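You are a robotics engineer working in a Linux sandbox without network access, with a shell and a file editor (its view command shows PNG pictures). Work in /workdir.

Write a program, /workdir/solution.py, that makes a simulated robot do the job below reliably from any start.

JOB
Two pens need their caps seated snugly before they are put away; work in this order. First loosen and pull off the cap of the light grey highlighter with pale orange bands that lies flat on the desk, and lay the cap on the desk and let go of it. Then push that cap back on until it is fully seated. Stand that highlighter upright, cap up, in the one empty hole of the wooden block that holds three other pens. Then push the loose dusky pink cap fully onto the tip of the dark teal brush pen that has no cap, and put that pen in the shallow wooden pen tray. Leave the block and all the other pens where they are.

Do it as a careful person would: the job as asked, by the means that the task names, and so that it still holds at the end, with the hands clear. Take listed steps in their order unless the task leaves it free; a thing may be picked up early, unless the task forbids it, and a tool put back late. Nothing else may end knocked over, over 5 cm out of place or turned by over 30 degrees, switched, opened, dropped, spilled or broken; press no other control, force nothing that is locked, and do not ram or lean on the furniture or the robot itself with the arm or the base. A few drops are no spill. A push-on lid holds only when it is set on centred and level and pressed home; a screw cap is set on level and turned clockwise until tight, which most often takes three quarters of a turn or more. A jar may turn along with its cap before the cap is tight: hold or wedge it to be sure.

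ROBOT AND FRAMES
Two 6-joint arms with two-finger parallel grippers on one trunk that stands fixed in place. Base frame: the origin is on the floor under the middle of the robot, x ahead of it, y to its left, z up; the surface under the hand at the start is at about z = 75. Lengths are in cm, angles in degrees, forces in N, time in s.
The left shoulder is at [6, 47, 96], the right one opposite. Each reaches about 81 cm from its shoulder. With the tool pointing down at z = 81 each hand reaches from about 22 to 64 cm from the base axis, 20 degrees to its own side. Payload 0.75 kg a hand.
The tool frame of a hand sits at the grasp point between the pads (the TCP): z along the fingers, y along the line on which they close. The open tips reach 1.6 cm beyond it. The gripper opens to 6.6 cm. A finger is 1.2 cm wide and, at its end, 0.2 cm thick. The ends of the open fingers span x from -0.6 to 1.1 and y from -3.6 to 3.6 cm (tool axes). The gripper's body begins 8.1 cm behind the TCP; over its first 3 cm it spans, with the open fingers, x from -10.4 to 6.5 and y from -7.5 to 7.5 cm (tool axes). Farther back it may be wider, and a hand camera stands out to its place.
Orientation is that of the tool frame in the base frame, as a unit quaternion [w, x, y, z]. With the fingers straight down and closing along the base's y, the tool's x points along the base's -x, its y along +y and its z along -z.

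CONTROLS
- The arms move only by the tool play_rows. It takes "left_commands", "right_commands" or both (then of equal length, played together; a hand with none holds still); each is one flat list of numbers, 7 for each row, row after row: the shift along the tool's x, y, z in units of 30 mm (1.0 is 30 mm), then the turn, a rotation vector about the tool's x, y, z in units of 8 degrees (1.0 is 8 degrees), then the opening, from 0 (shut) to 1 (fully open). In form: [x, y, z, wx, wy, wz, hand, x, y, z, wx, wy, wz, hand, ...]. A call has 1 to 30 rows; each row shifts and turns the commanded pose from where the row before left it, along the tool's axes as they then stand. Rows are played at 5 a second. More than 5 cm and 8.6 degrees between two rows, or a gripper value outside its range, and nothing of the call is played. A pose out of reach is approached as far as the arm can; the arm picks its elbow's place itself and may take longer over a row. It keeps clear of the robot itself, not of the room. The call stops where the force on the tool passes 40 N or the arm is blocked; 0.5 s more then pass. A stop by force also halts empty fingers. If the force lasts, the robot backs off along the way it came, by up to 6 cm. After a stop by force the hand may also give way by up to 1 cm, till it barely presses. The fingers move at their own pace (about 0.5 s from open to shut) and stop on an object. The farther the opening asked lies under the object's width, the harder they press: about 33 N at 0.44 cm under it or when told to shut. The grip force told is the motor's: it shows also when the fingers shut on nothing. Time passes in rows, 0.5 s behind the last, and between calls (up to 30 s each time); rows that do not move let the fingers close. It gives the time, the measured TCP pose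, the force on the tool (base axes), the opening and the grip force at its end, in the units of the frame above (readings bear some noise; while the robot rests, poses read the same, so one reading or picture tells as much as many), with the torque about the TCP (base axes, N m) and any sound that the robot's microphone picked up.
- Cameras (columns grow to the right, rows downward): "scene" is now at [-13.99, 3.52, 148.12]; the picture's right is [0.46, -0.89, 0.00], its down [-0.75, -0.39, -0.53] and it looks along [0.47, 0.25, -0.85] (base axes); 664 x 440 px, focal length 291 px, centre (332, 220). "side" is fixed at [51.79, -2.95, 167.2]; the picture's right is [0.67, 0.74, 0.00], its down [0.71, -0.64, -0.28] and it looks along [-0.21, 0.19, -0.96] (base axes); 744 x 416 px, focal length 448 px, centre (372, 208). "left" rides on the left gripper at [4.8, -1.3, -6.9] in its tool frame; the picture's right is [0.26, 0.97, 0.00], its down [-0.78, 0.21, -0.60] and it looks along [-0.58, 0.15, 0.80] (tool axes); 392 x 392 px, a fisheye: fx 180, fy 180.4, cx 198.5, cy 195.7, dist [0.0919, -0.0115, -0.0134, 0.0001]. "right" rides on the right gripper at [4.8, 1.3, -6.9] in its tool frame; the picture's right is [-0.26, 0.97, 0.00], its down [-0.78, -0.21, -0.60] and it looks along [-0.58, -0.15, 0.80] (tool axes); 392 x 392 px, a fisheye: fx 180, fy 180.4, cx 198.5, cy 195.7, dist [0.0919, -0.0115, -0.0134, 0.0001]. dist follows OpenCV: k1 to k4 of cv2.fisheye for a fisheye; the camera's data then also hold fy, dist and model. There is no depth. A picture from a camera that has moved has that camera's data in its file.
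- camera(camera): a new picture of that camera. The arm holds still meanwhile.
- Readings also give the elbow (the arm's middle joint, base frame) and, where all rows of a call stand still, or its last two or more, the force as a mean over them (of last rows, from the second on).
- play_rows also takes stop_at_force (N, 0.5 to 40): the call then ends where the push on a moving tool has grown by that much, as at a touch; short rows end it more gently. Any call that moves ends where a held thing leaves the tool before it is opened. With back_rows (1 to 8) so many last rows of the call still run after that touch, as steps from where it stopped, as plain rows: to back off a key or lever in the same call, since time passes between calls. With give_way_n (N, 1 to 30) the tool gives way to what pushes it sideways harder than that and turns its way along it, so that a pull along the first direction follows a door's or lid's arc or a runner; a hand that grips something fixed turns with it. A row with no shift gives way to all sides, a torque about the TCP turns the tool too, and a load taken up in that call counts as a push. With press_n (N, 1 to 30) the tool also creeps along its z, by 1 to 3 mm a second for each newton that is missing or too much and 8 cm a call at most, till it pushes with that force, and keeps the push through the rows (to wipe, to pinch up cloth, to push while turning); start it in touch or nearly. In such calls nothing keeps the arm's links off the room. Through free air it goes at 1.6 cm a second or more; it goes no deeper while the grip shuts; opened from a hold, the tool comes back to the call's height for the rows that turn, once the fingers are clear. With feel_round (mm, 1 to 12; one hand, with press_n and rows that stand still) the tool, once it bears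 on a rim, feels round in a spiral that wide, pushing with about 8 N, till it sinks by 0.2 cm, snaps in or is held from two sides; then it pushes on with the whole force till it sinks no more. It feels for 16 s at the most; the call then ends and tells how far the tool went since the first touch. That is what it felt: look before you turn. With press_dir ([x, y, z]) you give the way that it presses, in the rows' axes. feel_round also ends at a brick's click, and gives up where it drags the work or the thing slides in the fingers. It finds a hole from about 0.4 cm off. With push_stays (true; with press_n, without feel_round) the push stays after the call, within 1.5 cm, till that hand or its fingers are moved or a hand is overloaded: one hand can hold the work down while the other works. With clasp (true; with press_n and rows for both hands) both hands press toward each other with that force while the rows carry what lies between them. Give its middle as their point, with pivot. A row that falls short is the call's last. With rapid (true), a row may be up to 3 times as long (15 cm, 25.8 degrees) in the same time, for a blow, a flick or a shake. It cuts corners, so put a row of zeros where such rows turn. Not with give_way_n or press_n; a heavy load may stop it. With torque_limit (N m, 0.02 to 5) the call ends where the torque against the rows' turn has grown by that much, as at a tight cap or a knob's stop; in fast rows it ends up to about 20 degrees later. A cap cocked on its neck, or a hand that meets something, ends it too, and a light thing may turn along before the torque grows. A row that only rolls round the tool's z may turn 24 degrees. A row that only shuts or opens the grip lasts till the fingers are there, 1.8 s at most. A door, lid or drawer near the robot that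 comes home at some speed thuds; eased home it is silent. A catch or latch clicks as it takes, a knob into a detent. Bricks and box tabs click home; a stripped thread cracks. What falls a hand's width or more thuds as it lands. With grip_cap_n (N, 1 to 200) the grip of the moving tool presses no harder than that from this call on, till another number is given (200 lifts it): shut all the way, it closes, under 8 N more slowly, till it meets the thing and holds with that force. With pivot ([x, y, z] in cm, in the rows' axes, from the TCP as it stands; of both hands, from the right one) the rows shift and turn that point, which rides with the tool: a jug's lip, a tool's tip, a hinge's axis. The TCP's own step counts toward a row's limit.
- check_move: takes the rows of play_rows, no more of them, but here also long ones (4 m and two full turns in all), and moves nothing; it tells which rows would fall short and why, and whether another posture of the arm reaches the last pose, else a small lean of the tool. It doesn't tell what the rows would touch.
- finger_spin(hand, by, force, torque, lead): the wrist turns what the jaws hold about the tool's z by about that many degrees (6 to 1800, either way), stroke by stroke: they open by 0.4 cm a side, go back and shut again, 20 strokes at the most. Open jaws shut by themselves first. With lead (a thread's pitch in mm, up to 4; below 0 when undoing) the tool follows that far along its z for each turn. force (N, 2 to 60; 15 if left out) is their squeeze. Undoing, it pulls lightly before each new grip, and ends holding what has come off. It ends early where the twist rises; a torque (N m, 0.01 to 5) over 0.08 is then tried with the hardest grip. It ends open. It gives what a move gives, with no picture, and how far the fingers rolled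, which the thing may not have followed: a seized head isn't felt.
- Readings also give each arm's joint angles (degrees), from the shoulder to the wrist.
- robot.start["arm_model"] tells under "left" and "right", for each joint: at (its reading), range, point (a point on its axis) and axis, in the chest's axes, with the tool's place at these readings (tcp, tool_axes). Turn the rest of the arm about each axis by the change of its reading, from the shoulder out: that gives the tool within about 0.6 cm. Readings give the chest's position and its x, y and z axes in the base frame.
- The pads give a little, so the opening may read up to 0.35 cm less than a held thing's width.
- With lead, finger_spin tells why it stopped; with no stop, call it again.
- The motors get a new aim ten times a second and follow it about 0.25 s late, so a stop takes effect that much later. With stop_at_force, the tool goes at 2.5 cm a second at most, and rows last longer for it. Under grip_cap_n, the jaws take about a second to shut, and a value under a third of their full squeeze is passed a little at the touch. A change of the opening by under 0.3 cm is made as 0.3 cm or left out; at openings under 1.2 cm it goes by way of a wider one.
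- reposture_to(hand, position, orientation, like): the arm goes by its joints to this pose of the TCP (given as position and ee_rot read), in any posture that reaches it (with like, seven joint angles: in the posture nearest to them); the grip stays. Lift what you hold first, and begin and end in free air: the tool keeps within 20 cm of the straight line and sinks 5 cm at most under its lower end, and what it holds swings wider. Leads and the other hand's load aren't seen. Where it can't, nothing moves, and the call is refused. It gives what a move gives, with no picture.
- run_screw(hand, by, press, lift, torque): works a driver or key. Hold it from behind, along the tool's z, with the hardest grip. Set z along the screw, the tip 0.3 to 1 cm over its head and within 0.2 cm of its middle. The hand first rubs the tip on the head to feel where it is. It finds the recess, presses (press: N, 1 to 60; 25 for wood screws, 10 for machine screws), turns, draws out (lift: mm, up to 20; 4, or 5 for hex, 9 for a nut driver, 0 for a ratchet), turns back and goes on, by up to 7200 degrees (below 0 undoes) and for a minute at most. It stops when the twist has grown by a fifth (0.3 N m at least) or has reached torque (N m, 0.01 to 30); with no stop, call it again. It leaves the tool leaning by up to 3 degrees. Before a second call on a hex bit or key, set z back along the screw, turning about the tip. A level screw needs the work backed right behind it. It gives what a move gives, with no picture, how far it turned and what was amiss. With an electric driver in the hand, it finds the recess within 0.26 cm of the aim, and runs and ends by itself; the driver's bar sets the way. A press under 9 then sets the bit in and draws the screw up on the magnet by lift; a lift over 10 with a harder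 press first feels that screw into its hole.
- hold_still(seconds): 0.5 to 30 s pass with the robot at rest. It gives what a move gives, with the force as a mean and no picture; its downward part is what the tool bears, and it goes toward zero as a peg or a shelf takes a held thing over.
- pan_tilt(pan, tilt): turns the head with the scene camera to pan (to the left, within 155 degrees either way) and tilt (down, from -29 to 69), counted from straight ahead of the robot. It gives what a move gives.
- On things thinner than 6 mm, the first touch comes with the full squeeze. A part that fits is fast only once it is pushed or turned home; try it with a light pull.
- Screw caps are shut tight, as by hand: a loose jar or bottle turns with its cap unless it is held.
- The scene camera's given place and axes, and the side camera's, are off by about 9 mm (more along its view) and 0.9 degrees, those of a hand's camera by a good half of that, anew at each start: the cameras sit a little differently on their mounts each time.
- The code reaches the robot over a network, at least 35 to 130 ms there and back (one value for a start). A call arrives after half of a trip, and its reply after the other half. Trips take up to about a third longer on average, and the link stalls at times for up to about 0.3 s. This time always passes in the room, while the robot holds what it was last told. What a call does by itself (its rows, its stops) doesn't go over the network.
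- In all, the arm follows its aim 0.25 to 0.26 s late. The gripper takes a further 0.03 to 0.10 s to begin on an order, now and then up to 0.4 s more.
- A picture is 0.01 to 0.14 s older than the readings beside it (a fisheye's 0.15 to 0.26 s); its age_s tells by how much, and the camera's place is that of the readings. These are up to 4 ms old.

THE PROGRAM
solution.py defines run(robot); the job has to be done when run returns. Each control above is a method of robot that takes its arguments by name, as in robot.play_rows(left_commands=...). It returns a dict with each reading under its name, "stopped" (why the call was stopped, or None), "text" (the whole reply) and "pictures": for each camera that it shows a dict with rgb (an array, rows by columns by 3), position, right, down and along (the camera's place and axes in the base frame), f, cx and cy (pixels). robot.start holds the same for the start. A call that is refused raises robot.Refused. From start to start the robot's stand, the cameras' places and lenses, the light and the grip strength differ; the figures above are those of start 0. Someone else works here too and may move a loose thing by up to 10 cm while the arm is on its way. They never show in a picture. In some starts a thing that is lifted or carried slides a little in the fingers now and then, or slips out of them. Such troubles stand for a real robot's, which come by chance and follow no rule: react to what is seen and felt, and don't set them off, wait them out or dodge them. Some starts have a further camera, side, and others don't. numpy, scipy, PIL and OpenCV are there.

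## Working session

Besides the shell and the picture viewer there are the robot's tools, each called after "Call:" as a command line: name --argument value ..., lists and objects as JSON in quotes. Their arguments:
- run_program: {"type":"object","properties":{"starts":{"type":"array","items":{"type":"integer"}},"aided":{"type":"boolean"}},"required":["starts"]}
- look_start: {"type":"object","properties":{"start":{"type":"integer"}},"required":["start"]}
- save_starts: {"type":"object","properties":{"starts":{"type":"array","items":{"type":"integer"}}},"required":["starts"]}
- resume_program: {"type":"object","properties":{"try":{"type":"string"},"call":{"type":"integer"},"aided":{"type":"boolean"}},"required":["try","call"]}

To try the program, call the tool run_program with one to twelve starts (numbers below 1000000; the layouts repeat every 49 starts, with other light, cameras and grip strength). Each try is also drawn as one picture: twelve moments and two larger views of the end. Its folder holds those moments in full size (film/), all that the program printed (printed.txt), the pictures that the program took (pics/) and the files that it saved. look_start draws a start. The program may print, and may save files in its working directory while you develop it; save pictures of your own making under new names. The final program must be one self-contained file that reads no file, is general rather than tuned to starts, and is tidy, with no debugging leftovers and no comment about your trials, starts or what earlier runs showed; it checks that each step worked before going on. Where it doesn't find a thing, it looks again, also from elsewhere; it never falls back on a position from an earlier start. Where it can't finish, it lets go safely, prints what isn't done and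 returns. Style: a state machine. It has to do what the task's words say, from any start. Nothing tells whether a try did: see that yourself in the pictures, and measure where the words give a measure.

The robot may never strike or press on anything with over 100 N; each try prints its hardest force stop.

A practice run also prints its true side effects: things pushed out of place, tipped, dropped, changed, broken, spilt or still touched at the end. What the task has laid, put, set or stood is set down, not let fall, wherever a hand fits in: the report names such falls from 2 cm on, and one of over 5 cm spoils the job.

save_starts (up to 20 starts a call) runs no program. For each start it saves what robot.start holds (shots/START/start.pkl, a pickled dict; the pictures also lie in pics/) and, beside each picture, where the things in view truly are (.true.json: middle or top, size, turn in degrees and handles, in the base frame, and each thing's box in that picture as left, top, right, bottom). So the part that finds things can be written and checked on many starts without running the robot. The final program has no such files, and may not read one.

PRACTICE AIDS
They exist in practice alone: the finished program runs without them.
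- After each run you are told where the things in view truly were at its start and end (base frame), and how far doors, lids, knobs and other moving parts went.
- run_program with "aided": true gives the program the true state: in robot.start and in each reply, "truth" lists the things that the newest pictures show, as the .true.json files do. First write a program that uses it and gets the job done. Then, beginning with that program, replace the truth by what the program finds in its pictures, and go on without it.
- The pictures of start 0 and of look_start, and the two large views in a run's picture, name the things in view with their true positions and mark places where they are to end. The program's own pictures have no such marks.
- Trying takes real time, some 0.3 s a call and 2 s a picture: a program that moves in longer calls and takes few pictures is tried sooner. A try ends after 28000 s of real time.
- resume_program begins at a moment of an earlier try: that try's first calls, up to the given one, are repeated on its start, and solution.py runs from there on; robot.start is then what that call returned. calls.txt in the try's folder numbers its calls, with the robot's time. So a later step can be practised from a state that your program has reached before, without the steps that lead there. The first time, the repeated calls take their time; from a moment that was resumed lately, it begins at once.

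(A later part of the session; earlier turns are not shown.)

```bash
cd /workdir/dev; cat p_find.py p_work.py
```

```text
# ---------------------------------------------------------------- the things and where they are

Grasp = namedtuple("Grasp", "places facing")  # where along a thing it may be pinched, and which end the camera sees


class Cap:
    """A loose thing. It lies at a pose on the desk, or has a hold in a hand."""

    def __init__(self, name, pieces, colour, grasp):
        self.name, self.pieces, self.colour, self.grasp = name, pieces, colour, grasp
        self.forms = {False: (Rod(pieces), Rod(pieces))}  # by "capped": the whole shape, and the part that tells it
        self.capped, self.in_doubt = False, False
        self.pose = self.hold = None
        self.last_place, self.wrong_places = None, []

    @property
    def shape(self):
        return self.forms[self.capped][0]

    @property
    def middle(self):
        return self.pose.point(self.shape.centre)

    def balls(self, pose):
        along = np.linspace(self.shape.back, self.shape.front, 9)
        return np.c_[pose.point(np.outer(along, EX)), np.full(9, self.shape.radius)]

    def unlikely(self, place):
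        """What speaks against the thing's lying at a place, in points of a score."""
        far = 0.0 if self.last_place is None else min(norm((place - self.last_place)[:2]), 30)
        return 0.004 * far + 0.2 * sum(norm(place - wrong) < 3.5 for wrong in self.wrong_places)


class Pen(Cap):
    def __init__(self, name, barrel, tip, cap, colour, grasp):
        super().__init__(name, barrel, colour, grasp)
        self.cap, self.tip, self.tip_length = cap, tip, tip[-1][1]
        self.forms = {capped: (Rod(barrel + front), Rod([p for p in barrel if p[0] > -3] + front, back_end=False))
                      for capped, front in ((False, tip), (True, cap.pieces))}

    def before_cap(self, gap):
        """What shows of the pen while the cap's mouth is so far from its shoulder."""
        if gap > self.tip_length:
            return self.forms[False][0]
        return Rod(self.pieces + [piece for piece in self.tip if piece[1] < gap + 0.3], front_end=False)

    def above_hole(self, depth):
        """What shows of the pen while its foot is so deep in a hole."""
        start = self.shape.back + max(depth, 0)
        return Rod([(max(p[0], start), *p[1:]) for p in self.shape.pieces if p[1] > start + 0.2], back_end=depth < 0)


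class Holder:
    """The block or the tray."""

    def __init__(self, name):
        self.name, self.known = name, False
        self.pose = self.shape = None


CELL = 1 / 3
DESK_CELLS = np.moveaxis(np.mgrid[18:70:CELL, -47:47:CELL], 0, -1)


class TopView:
    """The desk as from straight above, at some height over it, with colours as steps from that of the wood."""

    def __init__(self, view, above):
        self.places = np.dstack([DESK_CELLS, np.full(DESK_CELLS.shape[:2], DESK + above)])
        pixels = view.pixels(self.places)
        features, self.clear = view.sample(view.features, pixels), view.sample(view.clear, pixels) > 0.9
        seen = features[self.clear]
        usual = np.median(seen[seen[:, 1] <= np.median(seen[:, 1])], axis=0)
        wooden = self.clear & (np.linalg.norm(features - usual, axis=-1) < 0.3)
        share = ndimage.gaussian_filter(wooden * 1.0, 4 / CELL)[..., None]
        wood = ndimage.gaussian_filter(features * wooden[..., None], (4 / CELL, 4 / CELL, 0))
        self.steps = features - (wood + 0.02 * usual) / (share + 0.02)

    def streaks(self, colour):
        """The cells that show a narrow thing of a colour."""
        strength = self.steps @ unit(colour)
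        ridge = ndimage.gaussian_filter(strength, 0.7) - ndimage.gaussian_filter(strength, 2.5)
        return self.clear & (likeness(self.steps, np.array(colour)) > 0.3) & (ridge > 0.1 * norm(colour))

    def bare(self):
        return self.clear & (np.linalg.norm(ndimage.gaussian_filter(self.steps, (1, 1, 0)), axis=-1) < 0.22)


def search(view, shape, anchor, places, count):
    """The best level poses of a shape that put its anchor point near one of the places: (score, pose)."""
    if not len(places):
        return []
    places = places[::1 + len(places) // 1000]
    turns = np.array([rotation(UP * angle) for angle in rad(np.arange(0, 360, 6.0))])
    origins, turns = (places[:, None] - turns @ anchor).reshape(-1, 3), np.tile(turns, (len(places), 1, 1))
    scores, middles, found = view.score(shape, origins, turns), origins + turns @ shape.centre, []
    for _ in range(count):
        k = scores.argmax()
        found.append(view.climb(shape, Pose(origins[k], turns[k]), (0.8, 0.4, 0, 0, 0, 4), pull=0.003, seeds=200))
        scores[(np.linalg.norm(middles - middles[k], axis=1) < 3) & (turns[:, :, 0] @ turns[k, :, 0] > 0.9)] = -1
    return found


def best_of(matches):
    return max(matches, key=lambda match: match[0], default=(-np.inf, None))


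def inside(points, pose, half):
    """Whether points lie over a rectangle."""
    return (np.abs(pose.local(points)[..., :2]) < half[:2]).all(-1)


class Desk:
    """What is known about the desk."""

    def __init__(self):
        marker_cap = Cap("highlighter's cap", MARKER_CAP, SLATE, Grasp((2.1,), -1))
        brush_cap = Cap("pink cap", BRUSH_CAP, PINK, Grasp((2.8,), -1))
        self.marker = Pen("highlighter", MARKER_BARREL, MARKER_TIP, marker_cap, GREY, Grasp((-3.5, -4.2, -5.0), 1))
        self.brush = Pen("brush pen", BRUSH_BARREL, BRUSH_TIP, brush_cap, TEAL, Grasp((-2.2, -1.6, -3.2), 1))
        self.marker.capped = True
        self.block, self.tray = Holder("block"), Holder("tray")
        self.hole = None  # where along the block its empty hole is
        self.lane = None  # from where to where across the tray its floor is free
        self.bare = None  # the cells where nothing lies

    def things(self):
        return [self.marker, self.marker.cap, self.brush, self.brush.cap]

    def boxes(self, filled=False):
        """The holders as obstacles: {name: (pose, half size)}."""
        block, pens = self.block.pose, HOLES if filled else HOLES[HOLES != self.hole]
        return {"block": (block.shifted(-BLOCK_HALF[2] * UP), BLOCK_HALF),
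                "pens": (slid(block, (pens[0] + pens[-1]) / 2).shifted(UP * PENS_ABOVE / 2),
                         np.array([(pens[-1] - pens[0]) / 2 + 0.7, 0.9, PENS_ABOVE / 2])),
                "tray": (self.tray.pose.shifted(-UP * TRAY_RIM / 2), np.r_[TRAY_HALF + 0.5, TRAY_RIM / 2])}

    def find_block(self, view):
        top = TopView(view, 2 * BLOCK_HALF[2] + 4)
        places, matches = top.places[top.streaks(DARK)], []
        for _, pose in search(view, block_shape(HOLES[0]), np.array([HOLES[-1], 0, 4]), places, 5):
            matches += [(*view.climb(block_shape(hole), slid(pose, shift), (0.4, 0.5, 0, 0, 0, 6), 0.003, 200), hole)
                        for hole, shift in product(HOLES, (0, -2.6))]
        for _, pose, _ in sorted(matches, key=lambda match: match[0])[-1:]:
            matches += [(*view.climb(block_shape(hole), pose, (1.5, 1.0, 0, 0, 0, 15), 0.001, 4000), hole)
                        for hole in HOLES]
        score, *found = best_of(matches)
        if score > 0.5:
            self.block.pose, self.hole = found
            self.block.shape, self.block.known = block_shape(self.hole), True

    def find_tray(self, view):
        top = TopView(view, TRAY_RIM)
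        pens = top.places.reshape(-1, 3)[ndimage.gaussian_filter(top.streaks(TEAL) * 1.0, 4 / CELL).argmax()]
        places = top.places[::2, ::2].reshape(-1, 3)
        score, pose = best_of(search(view, TRAY_SHAPE, np.zeros(3), places[np.linalg.norm(places - pens, axis=1) < 9], 8))
        if score < 0.42:
            return
        floor = pose.local(top.places[inside(top.places, pose, TRAY_HALF - [4, 1.5]) & ~top.bare()])[:, 1]
        counts, steps = np.histogram(floor, np.arange(-TRAY_HALF[1], TRAY_HALF[1] + 0.1, 0.5))
        taken = np.r_[-TRAY_HALF[1], steps[:-1][counts > 2 / CELL ** 2] + 0.25, TRAY_HALF[1]]
        widest = np.diff(taken).argmax()
        self.lane = taken[widest:widest + 2]
        self.tray.pose, self.tray.shape, self.tray.known = pose, TRAY_SHAPE, True

    def with_other_pens(self, places, margin):
        """Whether places are in the block or, within a margin, in the filled part of the tray."""
        across_tray = self.tray.pose.local(places)[..., 1]
        in_lane = (across_tray > self.lane[0] + margin) & (across_tray < self.lane[1] - margin)
        return (inside(places, self.block.pose, BLOCK_HALF)
                | inside(places, self.tray.pose, TRAY_HALF + margin) & ~in_lane)

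    def find(self, thing, view, near=None):
        """Looks for a thing, anywhere or only near a place, and notes where it most likely lies."""
        shape, margin = thing.shape, 0.6 if near is None else 3.0
        top = TopView(view, shape.radius)
        places = top.places[top.streaks(thing.colour)]
        places = places[~self.with_other_pens(places, margin)]
        if near is not None:
            places = places[np.linalg.norm(places - near, axis=1) < 14]
        _, pose = best_of((score - thing.unlikely(pose.point(shape.centre)), pose)
                          for score, pose in search(view, shape, shape.centre, places, 8)
                          if score > 0.33 and not self.with_other_pens(pose.point(shape.centre), margin))
        thing.pose = pose or thing.pose
        return pose is not None

    def stood(self, block, above=-HOLE_DEPTH):
        """The highlighter upright over the empty hole of a block at a pose, its foot so far over the mouth."""
        return Pose(block.point(self.hole * EX) + (above - self.marker.shape.back) * UP, turning(EX, UP))

    def marker_stands(self, view):
        """Whether a view shows the highlighter in the hole, all the way down and with its cap on."""
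        score, block = view.climb(self.block.shape, self.block.pose, (1.5, 1.5, 0.5, 1, 1, 3), 0.004)
        home = self.stood(block)
        shows, pose = view.climb(self.marker.above_hole(HOLE_DEPTH), home, (0.3, 0.2, 0.2, 0, 2, 2))
        return score > 0.35 and shows > 0.4 and norm(pose.p - home.p) < 1.0

    def clearance(self):
        """A function that tells how far points on the desk are from everything else."""
        places = np.dstack([DESK_CELLS, np.full(DESK_CELLS.shape[:2], DESK)])
        free = (self.bare & ~inside(places, self.tray.pose, TRAY_HALF + 0.5)
                & ~inside(places, self.block.pose, BLOCK_HALF + 3))
        for thing in self.things():
            for ball in thing.balls(thing.pose) if thing.pose else []:
                free &= np.linalg.norm(places - ball[:3], axis=-1) > 1.5
        distance = ndimage.distance_transform_edt(np.pad(free, 1))[1:-1, 1:-1] * CELL
        return lambda points: ndimage.map_coordinates(distance, (points[:, :2] - DESK_CELLS[0, 0]).T / CELL, order=1)


# ---------------------------------------------------------------- looking with the hands

HAND_SLACK, HOLD_SLACK = (0.8, 0.8, 0.8, 3, 3, 3), (0.4, 0.08, 0.15, 0, 4, 1.2)
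FAR, NEAR, IN_HAND = (1.8, 1.8, 1.2, 0, 4, 5), (0.7, 0.6, 0.6, 0, 3, 3), (0.9, 0.08, 0.2, 0, 5, 1.2)
SURE = 0.55  # the share of its outline that a thing has to show before it is picked up


class Look:
    """Pictures from hand cameras, and the hands and their loads as bodies that the pictures place."""

    def __init__(self, rig, *arms):
        self.hands = {arm: Body(arm.hand, HAND_SLACK) for arm in arms}
        self.views, self.loads, self.sights = {}, {}, []
        for arm in arms:
            picture = rig.robot.camera(camera=arm.side)["pictures"][arm.side]
            self.views[arm] = View(picture, Body(arm.mount, parent=self.hands[arm]))
            for sign in (1, -1):
                self.views[arm].hide(arm.hand.point((FINGER_HULL + EY * arm.width / 2) * [1, sign, 1]))
            if arm.load:
                pinched = arm.load.hold.local(PINCH)[0]
                grip = Body(slid(arm.load.hold, pinched), HOLD_SLACK, self.hands[arm])
                self.loads[arm] = Body(slid(HERE, -pinched), parent=grip)

    def add(self, arm, shape, body, seen):
        """Fits all bodies anew, with a shape that shows in one hand's picture as if it were at a pose."""
        sight = Sight(self.views[arm], shape, body)
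        sight.measure(seen, 2.5)
        self.sights.append(sight)
        fit(self.sights)

    def see(self, arm, shape, body, slack, least=0.0, name=None):
        """Looks for a shape about its body, and adds it if it shows so well. One with a name has to."""
        score, seen = self.views[arm].climb(shape, body.place(), slack)
        if score >= least:
            self.add(arm, shape, body, seen)
        elif name:
            raise Trouble(f"the {name} does not show where it should be")
        return score >= least

    def see_holder(self, arm, holder, body, slack):
        holder.known = False
        holder.known = self.see(arm, holder.shape, body, slack, 0.3, holder.name)

    def see_load(self, arm, shape=None):
        return self.see(arm, shape or arm.load.shape, self.loads[arm], IN_HAND, 0.25, arm.load.name)

    def keep(self):
        """Takes over what the pictures have shown of the hands and their holds."""
        for arm, hand in self.hands.items():
            arm.bias = arm.pose.inverse() * hand.pose
            if arm.load:
                arm.load.hold = upright(hand.pose.inverse() * self.loads[arm].place(), -UP)


def calibrate(arm, sightings):
    """Finds how a hand's camera sits on its mount from the fingertips in its pictures: (picture, opening)."""
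    slack = (0.5, 0.5, 0.5, 0.3, 0.3, 0.3)
    tool = Body(HERE, slack)
    sights = [Sight(View(picture, Body(arm.mount)), fingertips(width), tool) for picture, width in sightings]
    for sight in sights:
        sight.measure(sight.view.climb(sight.shape, HERE, slack)[1], 2.5)
    fit(sights)
    arm.mount = tool.pose.inverse() * arm.mount


# ---------------------------------------------------------------- picking up and laying down

def hold_for(place, facing, lean):
    """The pose of a rod in a hand that pinches it at a place along it."""
    axes = grasp_frame(facing * EX, -UP, lean)
    return Pose(place * EX - axes @ PINCH, axes).inverse()


def centred(hold, depth=None):
    """A hold as the shut fingers leave it: midway between them, and maybe at a depth beyond PINCH."""
    pinched = hold.local(PINCH)[0]
    axis = unit(hold.R[:, 0] * [1, 0, 1])
    middle = hold.point(pinched * EX) * [1, 0, 1]
    pose = upright(Pose(middle, np.column_stack([axis, EY, np.cross(axis, EY)])), -UP)
    return slid(pose if depth is None else Pose(PINCH - depth * pose.R[:, 2], pose.R), -pinched)


Pick = namedtuple("Pick", "ease arm hold roll")


class Hands:
    """Picks things up from the desk and lays them down."""

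    def __init__(self, rig, desk):
        self.rig, self.desk = rig, desk

    def ease(self, arm, goal, width=None):
        """How well an arm can take a pose: the degrees left to its limits, less where it comes near something."""
        q = arm.chain.posture(goal)
        if q is None:
            return -90.0
        return min(arm.chain.margin(q), 20.0) - 15 * max(0.0, 1.2 - self.rig.room(arm.balls(q, width, loaded=False), "tray"))

    def plan_pick(self, arm, pose, grasp, leans=(28, 20, 10)):
        """The easiest way to pinch a rod that lies at a pose."""
        best = Pick(-np.inf, arm, None, 0)
        for (rank, place), lean, roll in product(enumerate(grasp.places), leans, (0, 10, -10, 18, -18)):
            cost = 2.0 * rank + 0.25 * (28 - lean) + 0.35 * abs(roll)
            if 20 - cost > best.ease:
                hold, rod = hold_for(place, grasp.facing, lean), rolled(upright(pose, UP), roll)
                ease = min(self.ease(arm, rod.shifted(above * rod.R[:, 2]) * hold.inverse(), width)
                           for above, width in ((0, 2.4), (8, 5.5)))
                worth = min(ease, 8) + 0.2 * ease + 8 - cost
                if ease > 1 and worth > best.ease:
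                    best = Pick(worth, arm, hold, roll)
        return best

    @staticmethod
    def match(view, thing):
        """The best match of a thing about its pose, either way round: score, capped, pose as thought, pose as seen."""
        matches = []
        for capped, turned in product(thing.forms if thing.in_doubt else [thing.capped], (False, True)):
            shape, mark = thing.forms[capped]
            thought = thing.pose.turned(rotation(UP * np.pi * turned), thing.middle)
            score, seen = view.climb(shape, thought, FAR)
            matches.append(((score + view.rate(mark, seen)) / 2 - 0.03 * turned, capped, thought, seen))
        return best_of(matches)

    def recognise(self, arm, thing):
        """From above a thing: checks that it is the right one, and finds how it lies."""
        look = Look(self.rig, arm)
        view = look.views[arm]
        score, capped, thought, seen = self.match(view, thing)
        if score < SURE:
            thing.wrong_places.append(thing.middle)
            if self.desk.find(thing, view, thing.middle):
                score, capped, thought, seen = self.match(view, thing)
        if score < SURE:
            raise Trouble(f"the {thing.name} does not lie where it was seen")
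        thing.capped, thing.in_doubt, thing.wrong_places = capped, False, []
        body = Body(thought, (1.0, 1.0, 0.03, 0, 0.5, 4))
        look.add(arm, thing.shape, body, seen)
        look.keep()
        thing.pose = body.pose
        thing.last_place = thing.middle

    def over(self, thing, pick, above):
        rod = rolled(upright(thing.pose, UP), pick.roll)
        return rod.shifted(above * rod.R[:, 2]) * pick.hold.inverse()

    def hover(self, thing, pick):
        """Goes over a thing and looks. Tells whether it is as it was thought to be."""
        arm, goal, capped = pick.arm, self.over(thing, pick, 8), thing.capped
        self.rig.grip(arm, 5.5)
        self.rig.travel(arm, goal)
        self.recognise(arm, thing)
        far, turn = goal.gap(self.over(thing, pick, 8))
        return far < 3 and turn < 12 and capped == thing.capped

    def pinch(self, thing, pick):
        """Comes down on a thing by sight, shuts the fingers with their tips on the desk and lifts it."""
        rig, arm = self.rig, pick.arm
        for above, width in ((3.5, 4.5), (1.3, 2.8)):
            rig.grip(arm, width)
            rig.move({arm: self.over(thing, pick, above)}, 0.25, 2)
            look, body = Look(rig, arm), Body(thing.pose, (0.3, 0.3, 0.03, 0, 0.5, 2))
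            look.see(arm, thing.shape, body, NEAR, 0.45, thing.name)
            look.keep()
            thing.pose = body.pose
        rig.move({arm: self.over(thing, pick, 1.0)}, 0.15, 2)
        rig.move({arm: self.over(thing, pick, -0.1)}, free=False)
        rig.play({arm: [arm.rest(arm.q, -8 * UP)] * 2})
        rig.grip(arm, 0)
        thing.hold, thing.pose = centred(arm.hand.inverse() * thing.pose, 0.1), None
        if not 0.6 < arm.width < 1.7:
            raise Trouble(f"the fingers missed the {thing.name}")
        arm.load = thing
        rig.move({arm: arm.hand.shifted(4.5 * UP)}, free=False)
        look = Look(rig, arm)
        look.see_load(arm)
        look.keep()

    def bring_in_reach(self, arm, thing, grasp, leans=(28, 20, 10)):
        """Where an arm cannot pinch a thing as it lies, any hand lays it elsewhere."""
        if thing.pose is None:
            raise Trouble(f"the {thing.name} has yet to be found")
        shape = thing.shape
        anywhere = shape.centre[0] + np.array([0, -0.25, 0.25, -0.45, 0.45]) * (shape.front - shape.back - 2)
        for _ in range(4):
            if self.plan_pick(arm, thing.pose, grasp, leans).hold:
                return
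            pick = best_of(self.plan_pick(helper, thing.pose, Grasp(anywhere, facing))
                           for helper in self.rig.arms if not helper.load for facing in (1, -1))
            if not pick[-2]:
                thing.wrong_places.append(thing.middle)
                break
            if self.hover(thing, pick):
                self.pinch(thing, pick)
                self.lay(pick.arm, (arm, grasp, leans))
        raise Trouble(f"the {thing.name} is out of reach")

    def take(self, arm, thing, grasp=None, leans=(28, 20, 10)):
        grasp = grasp or thing.grasp
        for _ in range(4):
            if arm.load is thing:
                return
            self.bring_in_reach(arm, thing, grasp, leans)
            pick = self.plan_pick(arm, thing.pose, grasp, leans)
            if self.hover(thing, pick):
                self.pinch(thing, pick)
        if arm.load is not thing:
            raise Trouble(f"the {thing.name} is not as it was seen")

    def free_place(self, arm, then):
        """A pose on the open desk for an arm's load, from which (arm, grasp, leans) can take it again."""
        thing, other = arm.load, self.rig.other(arm)
        clearance, others, now = self.desk.clearance(), other.balls(other.q), (arm.hand * thing.hold).p
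        options = []
        for x, y, turn in product(range(26, 50, 3), range(-30, 50, 3), range(0, 360, 30)):
            pose = slid(level((x, y, DESK + thing.shape.radius), turn), -thing.shape.centre[0])
            room = clearance(thing.balls(pose)).min()
            if room > 3:
                options.append((2 * min(room, 7) - 0.15 * norm(pose.p - now), pose))
        best = (-np.inf, None)
        for worth, pose in sorted(options, key=lambda option: -option[0]):
            if worth + 20 < best[0] + 4:
                break
            goal = pose * thing.hold.inverse()
            ease = self.ease(arm, goal)
            if ease < 2 or worth + ease < best[0]:
                continue
            crowded = ball_gap(arm.balls(arm.chain.posture(goal)), others) < 3
            worth += min(ease, self.plan_pick(then[0], pose, *then[1:]).ease) - 4 * crowded
            best = best_of([best, (worth, pose)])
        if best[1] is None:
            raise Trouble(f"there is no place for the {thing.name}")
        return best[1]

    def lay(self, arm, then=None):
        """Lays an arm's load on the open desk."""
        thing = arm.load
        pose = self.free_place(arm, then or (arm, Grasp((thing.hold.local(PINCH)[0],), np.sign(thing.hold.R[0, 0]))))
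        self.rig.travel(arm, pose.shifted(3.5 * UP) * thing.hold.inverse())
        self.set_down(arm, pose)
        self.recognise(arm, thing)

    def set_down(self, arm, pose):
        """Lowers an arm's load till it rests near a pose, lets go of it and rises."""
        thing = arm.load
        if not self.rig.touch_down(arm, pose * thing.hold.inverse(), 3.5):
            raise Trouble(f"nothing bears the {thing.name}")
        lying = arm.hand * thing.hold
        arm.bias = arm.pose.inverse() * arm.hand.shifted(UP * (pose.p[2] - lying.point(thing.shape.centre)[2]))
        thing.pose, arm.load = Pose(np.r_[lying.p[:2], pose.p[2]], pose.R), None
        self.rig.grip(arm, arm.width + 1.2)
        self.rig.move({arm: arm.hand.shifted(3 * UP)}, free=False)
        self.rig.grip(arm, 5.5)
        self.rig.move({arm: arm.hand.shifted(3 * UP)})
```

```bash
cd /workdir/dev; cat p_cap.py p_put.py p_job.py dbg.py
```

```text
# ---------------------------------------------------------------- pulling a cap off and pushing it on

class Capping:
    """One hand holds a pen and the other its cap, face to face over the desk."""

    def __init__(self, hands, pen, pen_arm):
        self.hands, self.rig, self.pen, self.cap = hands, hands.rig, pen, pen.cap
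        self.pen_arm, self.cap_arm = pen_arm, hands.rig.other(pen_arm)

    def poses(self):
        return self.pen_arm.hand * self.pen.hold, self.cap_arm.hand * self.cap.hold

    def misfit(self):
        """The cap's mouth against the pen's shoulder: cm along the pen, cm aside, degrees of tilt."""
        pen, cap = self.poses()
        mouth = pen.local(cap.p)
        return mouth[0], norm(mouth[1:]), angle_between(pen.R[:, 0], cap.R[:, 0])

    def plan(self):
        """Poses of pen and cap, joined, that both arms reach well and that their cameras see from two sides."""
        clearance, best = self.hands.desk.clearance(), (-np.inf, None, None)
        towards = 90 * self.cap_arm.outward[1]
        for x, y, turn in product((30, 36), (-14, -8, -2, 4, 10), (-20, 0, 20)):
            frame, options = level((x, y, DESK + 9), towards + turn), []
            for arm, thing in ((self.pen_arm, self.pen), (self.cap_arm, self.cap)):
                options.append([])
                for roll in range(-60, 61, 15):
                    pose = rolled(frame, roll)
                    q = arm.chain.posture(pose * thing.hold.inverse())
                    if arm.chain.margin(q) < 3:
                        continue
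                    balls = arm.balls(q, 2.0, loaded=False)
                    if height(balls) > 3.5 and self.rig.room(balls) > 2.5:
                        backdrop = clearance(pose.point([[0, 0, -9 / pose.R[2, 2]]]))[0]
                        options[-1].append((min(arm.chain.margin(q), 22), min(backdrop, 5), roll, pose, balls))
            for pen, cap in product(*options):
                worth = (min(pen[0], cap[0]) + pen[1] + cap[1] + min(clearance(frame.p[None])[0], 8)
                         - 0.15 * abs(abs(pen[2] - cap[2]) - 90))
                if 70 < abs(pen[2] - cap[2]) < 110 and worth > best[0] and ball_gap(pen[4], cap[4]) > 1.2:
                    best = (worth, pen[3], cap[3])
        if best[1] is None:
            raise Trouble("there is no room for both hands to work")
        return best[1:]

    def clasp(self):
        """The empty hand takes hold of the cap that is on the pen."""
        rig, arm, pen, cap = self.rig, self.cap_arm, self.pen, self.cap
        cap.hold = hold_for(cap.grasp.places[0], cap.grasp.facing, 28)
        pen_pose, cap_pose = self.plan()
        rig.travel(self.pen_arm, pen_pose * pen.hold.inverse())
        rig.grip(arm, 5.0)
        rig.travel(arm, cap_pose.shifted(7 * cap_pose.R[:, 2]) * cap.hold.inverse())
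        for above, width, slack in ((3, 4.5, FAR), (1.2, 3.0, NEAR), (-0.15, 3.0, NEAR), (-0.15, 2.2, NEAR)):
            look = Look(rig, self.pen_arm, arm)
            look.see_load(self.pen_arm)
            look.see(arm, pen.shape, look.loads[self.pen_arm], slack, 0.35, pen.name)
            look.keep()
            seat = upright(self.poses()[0], cap_pose.R[:, 2])
            rig.grip(arm, width)
            rig.move({arm: seat.shifted(above * seat.R[:, 2]) * cap.hold.inverse()}, 0.12, 2)
        rig.grip(arm, 0)
        if not 0.6 < arm.width < 1.7:
            raise Trouble(f"the fingers missed the {cap.name}")
        cap.hold = centred(arm.hand.inverse() * self.poses()[0])
        arm.load, pen.capped = cap, False

    def observe(self, slack=NEAR, close=True):
        """Both cameras look at both things."""
        pen_arm, cap_arm = self.pen_arm, self.cap_arm
        look, showing = Look(self.rig, pen_arm, cap_arm), self.pen.showing(self.misfit()[0])
        look.see_load(pen_arm, showing)
        look.see_load(cap_arm)
        look.see(cap_arm, showing, look.loads[pen_arm], slack, 0.25, self.pen.name)
        from_both_sides = close and look.see(pen_arm, self.cap.shape, look.loads[cap_arm], slack, 0.3)
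        look.keep()
        return *self.misfit(), from_both_sides

    def align(self, gap, free=True):
        """Takes the cap onto the pen's axis, its mouth so far from the shoulder."""
        pen, cap = self.poses()
        goal = self.cap_arm.hand.turned(turning(cap.R[:, 0], pen.R[:, 0]), cap.p).shifted(pen.point(gap * EX) - cap.p)
        self.rig.move({self.cap_arm: goal}, 0.1, 2 if free else 1, free)

    def draw_apart(self, stays):
        axis = self.poses()[0].R[:, 0]
        stays[self.cap_arm] = stays[self.cap_arm].shifted(axis * (self.pen.tip_length + 2.5))
        self.rig.move(stays, free=False)

    def pull_off(self):
        rig, axis = self.rig, self.poses()[0].R[:, 0]
        stays = {arm: arm.hand for arm in rig.arms}
        parted = rig.squeeze({self.pen_arm: -axis, self.cap_arm: axis}, np.arange(2, 21.0),
                             lambda: "pop" in rig.sounds or self.misfit()[0] > 1.2)
        if not parted:
            self.let_go()
            raise Trouble(f"the {self.cap.name} does not come off")
        self.draw_apart(stays)
        if self.observe(close=False)[0] < self.pen.tip_length:
            raise Trouble(f"the {self.cap.name} is not clear of the pen")

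    def meet(self):
        """Brings pen and cap face to face."""
        pen_pose, cap_pose = self.plan()
        self.rig.travel(self.pen_arm, pen_pose * self.pen.hold.inverse())
        self.rig.travel(self.cap_arm, slid(cap_pose, self.pen.tip_length + 2.8) * self.cap.hold.inverse())
        self.observe(FAR, False)

    def thread(self):
        """Slides the cap over the tip by sight, going on only while they are in line."""
        clear = self.pen.tip_length + 0.7
        wanted = clear
        for _ in range(16):
            self.align(wanted, free=wanted > self.pen.tip_length)
            gap, aside, tilt, from_both_sides = self.observe()
            if gap < 0.55 and aside < 0.25:
                return
            if aside > 0.35 or gap > wanted + 1.0:
                wanted = clear
            elif tilt < 2.5 and (aside < 0.12 and from_both_sides if wanted == clear else aside < 0.2):
                wanted = max(min(wanted, gap) - 1.2, 0.1)
        self.draw_apart({arm: arm.hand for arm in self.rig.arms})
        raise Trouble(f"the {self.cap.name} does not go over the tip")

    def press(self):
        """Pushes the cap home till it snaps."""
        rig = self.rig
        for _ in range(3):
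            axis = self.poses()[0].R[:, 0]
            snapped = rig.squeeze({self.pen_arm: axis, self.cap_arm: -axis}, np.arange(2, 27.0, 2),
                                  lambda: "snap" in rig.sounds)
            rig.play({arm: [arm.rest(arm.q)] * 2 for arm in rig.arms})
            gap = self.observe()[0]
            if snapped and gap < 0.4:
                return self.let_go()
            self.align(0.3, free=False)
        self.draw_apart({arm: arm.hand for arm in rig.arms})
        raise Trouble(f"the {self.cap.name} does not snap on")

    def let_go(self):
        """The cap stays on the pen, and its hand withdraws."""
        arm, away = self.cap_arm, self.poses()[1].R @ [0.4, 0, 1]
        arm.load, self.pen.capped = None, True
        self.rig.grip(arm, 3.5)
        self.rig.move({arm: arm.hand.shifted(6 * away)}, free=False)


# ---------------------------------------------------------------- putting the pens away

STANDING_GRASP, STANDING_LEANS = Grasp((-2.0,), -1), (28, 22)
BLOCK_FAR, BLOCK_NEAR = (1.8, 1.8, 1.2, 3, 3, 5), (0.5, 0.5, 0.5, 2, 2, 2)


class Standing:
    """One hand stands the highlighter in the block's empty hole while the other one's camera watches from the side."""

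    def __init__(self, hands, arm):
        self.hands, self.rig, self.desk = hands, hands.rig, hands.desk
        self.pen, self.arm, self.watcher = hands.desk.marker, arm, hands.rig.other(arm)

    def mouth(self):
        return self.desk.block.pose.point(self.desk.hole * EX)

    def stood(self, above, behind):
        """The pen upright with its foot so far over the hole's mouth, for a hand that comes from a direction."""
        return upright(Pose(self.mouth() + (above - self.pen.shape.back) * UP, turning(EX, UP)), behind)

    def plan(self, hold):
        """The direction from which the hand best comes."""
        def ease(behind):
            return min(self.hands.ease(self.arm, self.stood(above, behind) * hold.inverse(), 2.6)
                       for above in (4, 0, -HOLE_DEPTH))
        free_end = self.desk.block.pose.R[:, 0] * np.sign(self.desk.hole)
        worth, behind = best_of((ease(way) + 4 * way @ free_end, way) for way in map(heading, range(0, 360, 10)))
        if worth < 0:
            raise Trouble("the hole is out of reach")
        return behind

    def watch(self, behind, hold):
        """Takes the other hand's camera to where it sees the hole across the first one's line of sight."""
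        arm, best = self.watcher, (-np.inf, None)
        others = np.vstack([self.arm.balls(self.arm.chain.posture(self.stood(above, behind) * hold.inverse()))
                            for above in (4, -HOLE_DEPTH)])
        for turn, spin in product((-110, -95, -80, -65, 65, 80, 95, 110), range(-60, 61, 20)):
            way = rotation(UP * rad(turn)) @ -behind * np.cos(rad(38)) - UP * np.sin(rad(38))
            right = unit(np.cross(way, UP))
            axes = np.column_stack([right, np.cross(way, right), way]) @ rotation(UP * rad(spin)) @ rotation(EX * -0.4)
            goal = Pose(self.mouth() + 3 * UP - 20 * way, axes) * arm.mount.inverse()
            ease = self.hands.ease(arm, goal, 6.6)
            if ease > 0:
                balls = arm.balls(arm.chain.posture(goal), 6.6)
                room = min(ball_gap(balls, others), self.rig.room(balls), 5)
                best = best_of([best, (ease + 6 * room - 0.2 * abs(abs(turn) - 90) - 0.08 * abs(spin), goal)])
        if best[1] is None:
            raise Trouble("the hole cannot be watched")
        self.rig.grip(arm, 6.6)
        self.rig.travel(arm, best[1])
        self.observe([arm], BLOCK_FAR)

    def observe(self, arms, slack):
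        """Looks at the block, and at the pen where it is near."""
        look, block = Look(self.rig, *arms), self.desk.block
        body = Body(block.pose, (0.5, 0.5, 0.02, 0.2, 0.2, 3))
        for arm in arms:
            look.see(arm, block.shape, body, slack, 0.25, block.name)
        if self.arm in arms:
            out = self.pen.shape.back - min(self.misfit()[0], 0)
            showing = Rod([(max(p[0], out), *p[1:]) for p in self.pen.shape.pieces if p[1] > out + 0.2],
                          back_end=self.misfit()[0] > 0)
            look.see(self.watcher, showing, look.loads[self.arm], NEAR, 0.25, self.pen.name)
            look.see(self.arm, showing, look.loads[self.arm], (0.2, 0.08, 0.2, 0, 1, 1))
        look.keep()
        block.pose = body.pose

    def misfit(self):
        """The pen against the hole: cm that its foot is over the mouth, cm aside at the mouth, degrees of tilt."""
        pen = self.arm.hand * self.pen.hold
        foot = pen.point(self.pen.shape.back * EX)
        nearest = pen.point(max(self.pen.shape.back, pen.local(self.mouth())[0]) * EX)
        return foot[2] - self.mouth()[2], norm((nearest - self.mouth())[:2]), angle_between(pen.R[:, 0], UP)

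    def insert(self, behind):
        """Lowers the pen into the hole by sight, going on only while it is in line."""
        rig, arm, both = self.rig, self.arm, [self.watcher, self.arm]
        rig.travel(arm, self.stood(3.5, behind).shifted(2.5 * behind) * self.pen.hold.inverse())
        self.observe(both, BLOCK_FAR)
        wanted, bottom = 0.9, 0.2 - HOLE_DEPTH
        for _ in range(14):
            rig.move({arm: self.stood(wanted, behind) * self.pen.hold.inverse()}, 0.1, 2 if wanted > 0 else 1, wanted > 0)
            self.observe(both, BLOCK_NEAR)
            above, aside, tilt = self.misfit()
            if above < bottom + 0.5 and aside < 0.5:
                return
            if aside > 0.5 or (wanted < 0 and above > -0.3):
                wanted = 0.9
            elif wanted < 0 or (aside < 0.12 and tilt < 2.5):
                wanted = max(min(wanted, above) - 1.9, bottom)
        raise Trouble(f"the {self.pen.name} does not go into the hole")

    def let_go(self, behind):
        arm = self.arm
        self.rig.play({arm: [arm.rest(arm.q)]})
        arm.load = None
        self.rig.grip(arm, 2.8)
        self.rig.move({arm: arm.hand.shifted(6 * behind + 2 * UP)}, free=False)

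    def stands(self):
        """Whether the watching camera shows the capped pen upright in the hole and all the way down."""
        look, block = Look(self.rig, self.watcher), self.desk.block
        body = Body(block.pose, (0.5, 0.5, 0.02, 0.2, 0.2, 3))
        look.see(self.watcher, block.shape, body, BLOCK_NEAR, 0.25, block.name)
        look.keep()
        block.pose = body.pose
        out = self.pen.shape.back + HOLE_DEPTH
        showing = Rod([(max(p[0], out), *p[1:]) for p in self.pen.shape.pieces if p[1] > out + 0.2], back_end=False)
        home = self.stood(-HOLE_DEPTH, EX)
        score, pose = look.views[self.watcher].climb(showing, home, (0.4, 0.3, 0.3, 0, 2, 2))
        return score > 0.5 and norm(pose.p - home.p) < 1.0


def tray_lane(hands, arm):
    """A pose for an arm's load on the free part of the tray's floor, in the tray's frame."""
    desk, pen, best = hands.desk, arm.load, (-np.inf, None)
    clearance = desk.clearance(holders=False)
    for y, turn in product(np.arange(-10, 10.1, 0.5), (0, 8, -8, 14, -14, 180, 188, 172, 194, 166)):
        lane = slid(level((0, y, TRAY_FLOOR - TRAY_RIM + 0.58), turn), -pen.shape.centre[0])
        balls = pen.balls(desk.tray.pose * lane)
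        beside = min(clearance(balls[1:-1]).min() - 0.6, TRAY_HALF[1] - np.abs(pen.balls(lane)[:, 1]).max() - 0.6)
        ends = TRAY_HALF[0] - np.abs(pen.balls(lane)[:, 0]).max() - 0.5 * abs(lane.R[1, 0])
        if beside > 1:
            ease = hands.ease(arm, desk.tray.pose * lane * pen.hold.inverse())
            if ease > 1:
                best = best_of([best, (min(beside, 2.5) + 3 * ends + 0.1 * ease, lane)])
    if best[1] is None:
        raise Trouble("the tray has no free place in reach")
    return best[1]


def lay_in_tray(hands, arm):
    """Lays an arm's load in the tray by sight of the rim, and checks that it lies on the floor."""
    rig, tray, pen = hands.rig, hands.desk.tray, arm.load
    lane = tray_lane(hands, arm)

    def observe(slack):
        look, body = Look(rig, arm), Body(tray.pose, (0.5, 0.5, 0.02, 0.2, 0.2, 2))
        look.see(arm, tray.shape, body, slack, 0.25, tray.name)
        if arm.load:
            look.see_load(arm)
        look.keep()
        tray.pose = body.pose
        return look

    rig.travel(arm, (tray.pose * lane).shifted(7 * UP) * pen.hold.inverse())
    for above, slack in ((3.5, BLOCK_FAR), (1.8, BLOCK_NEAR), (1.5, BLOCK_NEAR)):
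        observe(slack)
        rig.move({arm: (tray.pose * lane).shifted(above * UP) * pen.hold.inverse()}, 0.15, 2)
    hands.set_down(arm, tray.pose * lane)
    look, body = observe(BLOCK_NEAR), Body(pen.pose, (1, 1, 0.3, 0, 3, 5))
    look.see(arm, pen.shape, body, (1, 1, 0.3, 0, 2, 4), 0.45, pen.name)
    pen.pose = body.pose
    if not inside(pen.balls(pen.pose)[:, :3], tray.pose, TRAY_HALF + 0.2).all():
        raise Trouble(f"the {pen.name} lies on the tray's rim")


# ---------------------------------------------------------------- the job

class Job:
    """The state machine. Each state does one step, checks it and names the next state."""

    STEPS = {"uncap": "pull the cap off the highlighter", "lay_cap": "lay that cap on the desk",
             "recap": "push that cap back on", "stand": "stand the highlighter in the block",
             "cap_brush": "push the pink cap onto the brush pen", "put_in_tray": "put the brush pen in the tray"}
    TRIES = 6

    def __init__(self, robot):
        self.robot, self.rig, self.desk = robot, Rig(robot), Desk()
        self.hands = Hands(self.rig, self.desk)
        self.left, self.right = self.rig.arms
        self.todo, self.failures = list(self.STEPS), Counter()

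    def run(self):
        state = "prepare"
        while state:
            try:
                state = getattr(self, state)()
            except (Trouble, self.robot.Refused) as trouble:
                step = self.todo[0] if self.todo else "finish"
                print(f"{state}: {trouble}")
                self.failures[step] += 1
                state = "recover" if self.failures[step] < self.TRIES else "give_up"

    def done(self, step):
        self.todo.remove(step)
        return self.todo[0] if self.todo else "finish"

    def prepare(self):
        """Takes the hands out of the head's sight and finds how their cameras sit."""
        start = self.robot.start
        self.rig.boxes["unseen"] = (level((50, 0, DESK), 0), np.array([28, 60, 16.0]))
        for arm in self.rig.arms:
            self.rig.grip(arm, 6.6)
            self.rig.park(arm)
            calibrate(arm, [(start["pictures"][arm.side], start[arm.side + "_gripper_width"]),
                            (self.robot.camera(camera=arm.side)["pictures"][arm.side], arm.width)])
        return "survey"

    def views(self):
        """Views of the desk: from the head, turned this way and that, then from the hands."""
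        for pan, tilt in ((5, 52), (-15, 60), (25, 60)):
            self.rig.read(self.robot.pan_tilt(pan=pan, tilt=tilt))
            picture = self.robot.camera(camera="scene")["pictures"]["scene"]
            yield View(picture, Body(camera_pose(picture)))
        for arm, y in ((self.right, -12), (self.left, 24), (self.right, 0)):
            self.rig.grip(arm, 6.6)
            self.rig.travel(arm, Pose((36, y, 101), grasp_frame(EX, -UP, 30)))
            yield Look(self.rig, arm).views[arm]
            self.rig.park(arm)

    def wanted(self):
        """The loose things that the next steps work on."""
        marker, brush = self.desk.marker, self.desk.brush
        pen = brush if "stand" not in self.todo else marker
        return [pen] if pen.capped else [pen, pen.cap]

    def survey(self):
        """Finds the block, the tray and the things that are needed next."""
        desk, missing = self.desk, [self.desk.block, self.desk.tray] + self.wanted()
        for thing in desk.things():
            thing.pose = None
        for count, view in enumerate(self.views()):
            if count == 0:
                desk.bare = TopView(view, 0).bare()
            if desk.block in missing and desk.find_block(view):
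                missing.remove(desk.block)
            if desk.tray in missing and desk.find_tray(view):
                missing.remove(desk.tray)
            if desk.block not in missing and desk.tray not in missing:
                self.rig.boxes = {"stand": OWN_STAND, **desk.boxes()}
                missing = [thing for thing in missing if not desk.find(thing, view)]
            if not missing:
                return self.todo[0]
        raise Trouble(f"the {missing[0].name} is not to be seen")

    def uncap(self):
        marker = self.desk.marker
        self.hands.take(self.right, marker)
        if marker.capped:
            capping = Capping(self.hands, marker, self.right)
            capping.clasp()
            capping.pull_off()
        return self.done("uncap")

    def lay_cap(self):
        cap = self.desk.marker.cap
        self.hands.take(self.left, cap)
        self.hands.lay(self.left, (self.left, cap.grasp))
        return self.done("lay_cap")

    def seat(self, pen, arm):
        capping, other = Capping(self.hands, pen, arm), self.rig.other(arm)
        if not pen.capped:
            self.hands.bring_in_reach(other, pen.cap, pen.cap.grasp)
        self.hands.take(arm, pen)
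        if pen.capped:
            capping.clasp()
            capping.pull_off()
        else:
            self.hands.take(other, pen.cap)
            capping.meet()
        capping.thread()
        capping.press()
        self.rig.park(other)

    def recap(self):
        self.seat(self.desk.marker, self.right)
        return self.done("recap")

    def stand(self):
        arm, marker = self.right, self.desk.marker
        if arm.load:
            self.hands.lay(arm, (arm, STANDING_GRASP, STANDING_LEANS))
        standing, hold = Standing(self.hands, arm), hold_for(STANDING_GRASP.places[0], STANDING_GRASP.facing, 28)
        self.hands.take(arm, marker, STANDING_GRASP, STANDING_LEANS)
        standing.watch(standing.plan(marker.hold), marker.hold)
        behind = standing.plan(marker.hold)
        standing.insert(behind)
        standing.let_go(behind)
        if not standing.stands():
            raise Trouble("the highlighter does not stand in the hole")
        self.done("stand")
        return "recover"

    def cap_brush(self):
        self.seat(self.desk.brush, self.left)
        return self.done("cap_brush")

    def put_in_tray(self):
        self.hands.take(self.left, self.desk.brush)
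        lay_in_tray(self.hands, self.left)
        return self.done("put_in_tray")

    def finish(self):
        for arm in self.rig.arms:
            self.rig.park(arm)

    def recover(self):
        """Empties the hands with care and takes them out of the way."""
        rig = self.rig
        for arm in rig.arms:
            if arm.load and arm.width < 0.4:
                arm.load = None
        for arm in sorted(rig.arms, key=lambda arm: bool(arm.load)):
            if arm.load:
                self.hands.lay(arm)
            rig.park(arm)
        return "survey"

    def give_up(self):
        print("Not done:", "; ".join(self.STEPS[step] for step in self.todo))


def run(robot):
    Job(robot).run()


import pickle, time, traceback, functools, os
np.set_printoptions(precision=2, suppress=True, linewidth=200)
LOG = open('log.txt', 'w')
def say(*a):
    print(*a, file=LOG, flush=True)
class Spy:
    def __init__(s, robot):
        s.r = robot; s.start = robot.start; s.Refused = robot.Refused; s.log = []; s.n = 0; s.last = robot.start; s.truth = {}
        s.upd(robot.start)
    def upd(s, rep):
        for t in rep.get('truth', []): s.truth[t['name']] = dict(t, call=s.n)
    def __getattr__(s, name):
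        def call(**kw):
            rep = getattr(s.r, name)(**kw); s.n += 1
            if 'time' in rep: s.last = rep
            s.upd(rep)
            if rep.get('stopped') or 'heard' in rep.get('text', ''):
                say('  !!', s.n, name, rep.get('stopped'), [l for l in rep['text'].split('\n') if 'heard' in l])
            return rep
        return call
SPY = None
TRUE = {'highlighter': 'apricot highlighter', "highlighter's cap": 'apricot highlighter cap', 'pink cap': 'rose pen cap', 'brush pen': 'rose brush pen'}
def tru(thing):
    t = SPY.truth.get(TRUE[thing.name])
    return '' if not t or t['call'] < SPY.n - 2 else f"true {t['centre']} y{t['yaw']} t{t['tilt']}"
def fp(p): return f"{p.p} hd {np.degrees(np.arctan2(p.R[1,0],p.R[0,0])):.1f} el {np.degrees(np.arcsin(np.clip(p.R[2,0],-1,1))):.1f}"
def fhold(h):
    c = h.local(PINCH); return f"hold at {c[0]:.2f} y {c[1]:.2f} deep {c[2]:.2f} lean {np.degrees(np.arcsin(abs(h.R[2,0]))):.1f} yaw {np.degrees(np.arcsin(h.R[1,0])):.1f}"
def draw(view, sights, Z=2):
    im = cv2.resize(np.ascontiguousarray(view.rgb[..., ::-1].astype(np.uint8)), None, fx=Z, fy=Z, interpolation=cv2.INTER_CUBIC)
    for S in sights:
        if S.view is not view: continue
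        px = S.outline(S.body.place())[1]
        for p, g in zip(px, np.sqrt(S.weights / S.shape.weight)):
            a = tuple(np.round(((p + .5) * Z - .5) * 16).clip(-1e5, 1e5).astype(int).tolist())
            cv2.circle(im, a, 18, (0, int(255 * min(1, 2 * g)), int(255 * min(1, 2 - 2 * g))), -1, cv2.LINE_AA, 4)
    return im
def dump(look, tag=''):
    os.makedirs('looks', exist_ok=True)
    for arm, v in look.views.items():
        im = draw(v, look.sights); cv2.putText(im, f'{SPY.n} {arm.side} {tag}', (4, 20), 0, .7, (255, 255, 255), 2)
        cv2.imwrite(f'look_{SPY.n:03d}_{arm.side[0]}.jpg', im, [1, 88])
def wrap(cls, name, after=None, before=None):
    f = getattr(cls, name)
    @functools.wraps(f)
    def g(self, *a, **k):
        if before: before(self, *a, **k)
        r = f(self, *a, **k)
        if after: after(self, r, *a, **k)
        return r
    setattr(cls, name, g)
def _keep(look, r):
    dump(look)
    say(f'   look {SPY.n}', [round(S.score(), 2) for S in look.sights])
    for arm in look.hands:
        say(f'      {arm.side[0]} w {arm.width} bias', arm.bias.p, np.degrees(rotation_vector(arm.bias.R)), *((fhold(arm.load.hold), tru(arm.load)) if arm.load else ()))
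wrap(Look, 'keep', _keep)
_see = Look.see
def see(self, arm, shape, body, slack, least=0.0, name=None):
    try: return _see(self, arm, shape, body, slack, least, name)
    except Trouble:
        S = Sight(self.views[arm], shape, body); sc = S.seek(slack); S.measure(body.place(), 2); self.sights.append(S); dump(self, 'FAIL'); say('   see failed', SPY.n, arm.side, name, round(sc, 2)); raise
Look.see = see
wrap(Rig, 'move', lambda s, r, goals, *a, **k: say(f'   move {SPY.n}', *(f"{arm.side[0]} err {arm.hand.point(PINCH) - g.point(PINCH)} {arm.hand.gap(g)[1]:.1f}deg at {arm.hand.point(PINCH)}" for arm, g in goals.items())))
wrap(Rig, 'travel', lambda s, r, arm, g: say(f'   travel {SPY.n} {arm.side[0]} to', g.point(PINCH), 'err', arm.hand.point(PINCH) - g.point(PINCH), 'margin', round(arm.chain.margin(arm.q)), np.degrees(arm.q).round()))
wrap(Hands, 'recognise', lambda s, r, arm, t: say('  recognised', t.name, t.capped, fp(slid(t.pose, t.shape.centre[0])), tru(t)))
wrap(Hands, 'pinch', None, lambda s, t, pick: say('  pinch', t.name, pick.arm.side, round(pick.ease, 1), fhold(pick.hold), 'roll', pick.roll))
wrap(Hands, 'free_place', lambda s, r, *a, **k: say('  place', fp(r)))
wrap(Desk, 'find', lambda s, r, t, v, near=None: say('  find', t.name, r, r and fp(slid(t.pose, t.shape.centre[0])), r and round(v.rate(t.shape, t.pose), 2), tru(t)))
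wrap(Desk, 'find_block', lambda s, r, v: say('  block', r, r and (fp(s.block.pose), s.hole, round(v.rate(s.block.shape, s.block.pose), 2))))
wrap(Desk, 'find_tray', lambda s, r, v: say('  tray', r, r and (fp(s.tray.pose), round(v.rate(s.tray.shape, s.tray.pose), 2))))
wrap(Capping, 'plan', lambda s, r: say('  meeting', fp(r[0]), 'ups', r[0].R[:, 2], r[1].R[:, 2]))
def _obs(s, r, *a, **k):
    T = [SPY.truth.get(TRUE[t.name]) for t in (s.pen, s.cap)]
    say('  MISFIT', np.array(r), 'true gap', T[0] and T[1] and round(norm(np.subtract(T[0]['centre'], T[1]['centre'])) + s.pen.forms[False][0].centre[0] - s.cap.shape.centre[0], 2))
wrap(Capping, 'observe', _obs)
wrap(Standing, 'observe', lambda s, r, *a, **k: say('  HOLE', s.mouth(), s.arm.load and np.array(s.misfit()), tru(s.pen)))
wrap(Standing, 'plan', lambda s, r, *a, **k: say('  behind', r))
wrap(Standing, 'stands', lambda s, r, *a, **k: say('  stands', r, tru(s.pen)))
REC = []
_play = Rig.play
def play(self, aims):
    before = {a: (a.q.copy(), a.aim.copy(), a.band(a.q)) for a in aims}
    try: _play(self, aims)
    finally:
        for a, p in aims.items(): REC.append(dict(n=SPY.n, side=a.side, q0=before[a][0], aim0=before[a][1], band=before[a][2], aims=np.array(p), q1=a.q.copy(), load=a.load and a.load.name, path=PATHS.get(a), t=SPY.last['time']))
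        PATHS.clear()
Rig.play = play
PATHS = {}
wrap(Rig, 'follow', None, lambda s, paths, free=True: PATHS.update({a: (np.array(p), free) for a, p in paths.items()}))
def snapshot(job):
    robot = job.robot; job.robot = job.rig.robot = None
    try: pickle.dump(job.__dict__, open(f'state_{SPY.n:03d}.pkl', 'wb'))
    except Exception as e: say('no snapshot', e)
    job.robot = job.rig.robot = robot
for _n in list(Job.STEPS) + ['prepare', 'survey', 'finish', 'recover', 'give_up']:
    wrap(Job, _n, None, (lambda n: lambda s: say(f'== {n} call {SPY.n} t {SPY.last["time"]} cpu {time.process_time():.0f}'))(_n))
_init = Trouble.__init__
def _trouble(self, *a):
    _init(self, *a); say('  TROUBLE', SPY.n, *a)
Trouble.__init__ = _trouble
def run(robot):
    global SPY
    SPY = Spy(robot); job = Job(SPY); job.TRIES = int(DEV_TRIES)
    try: job.run()
    except Exception: say(traceback.format_exc()); print(traceback.format_exc()[-600:])
    pickle.dump(REC, open('rec.pkl', 'wb'))
    say('END', SPY.n, SPY.last['time'], job.todo)
```

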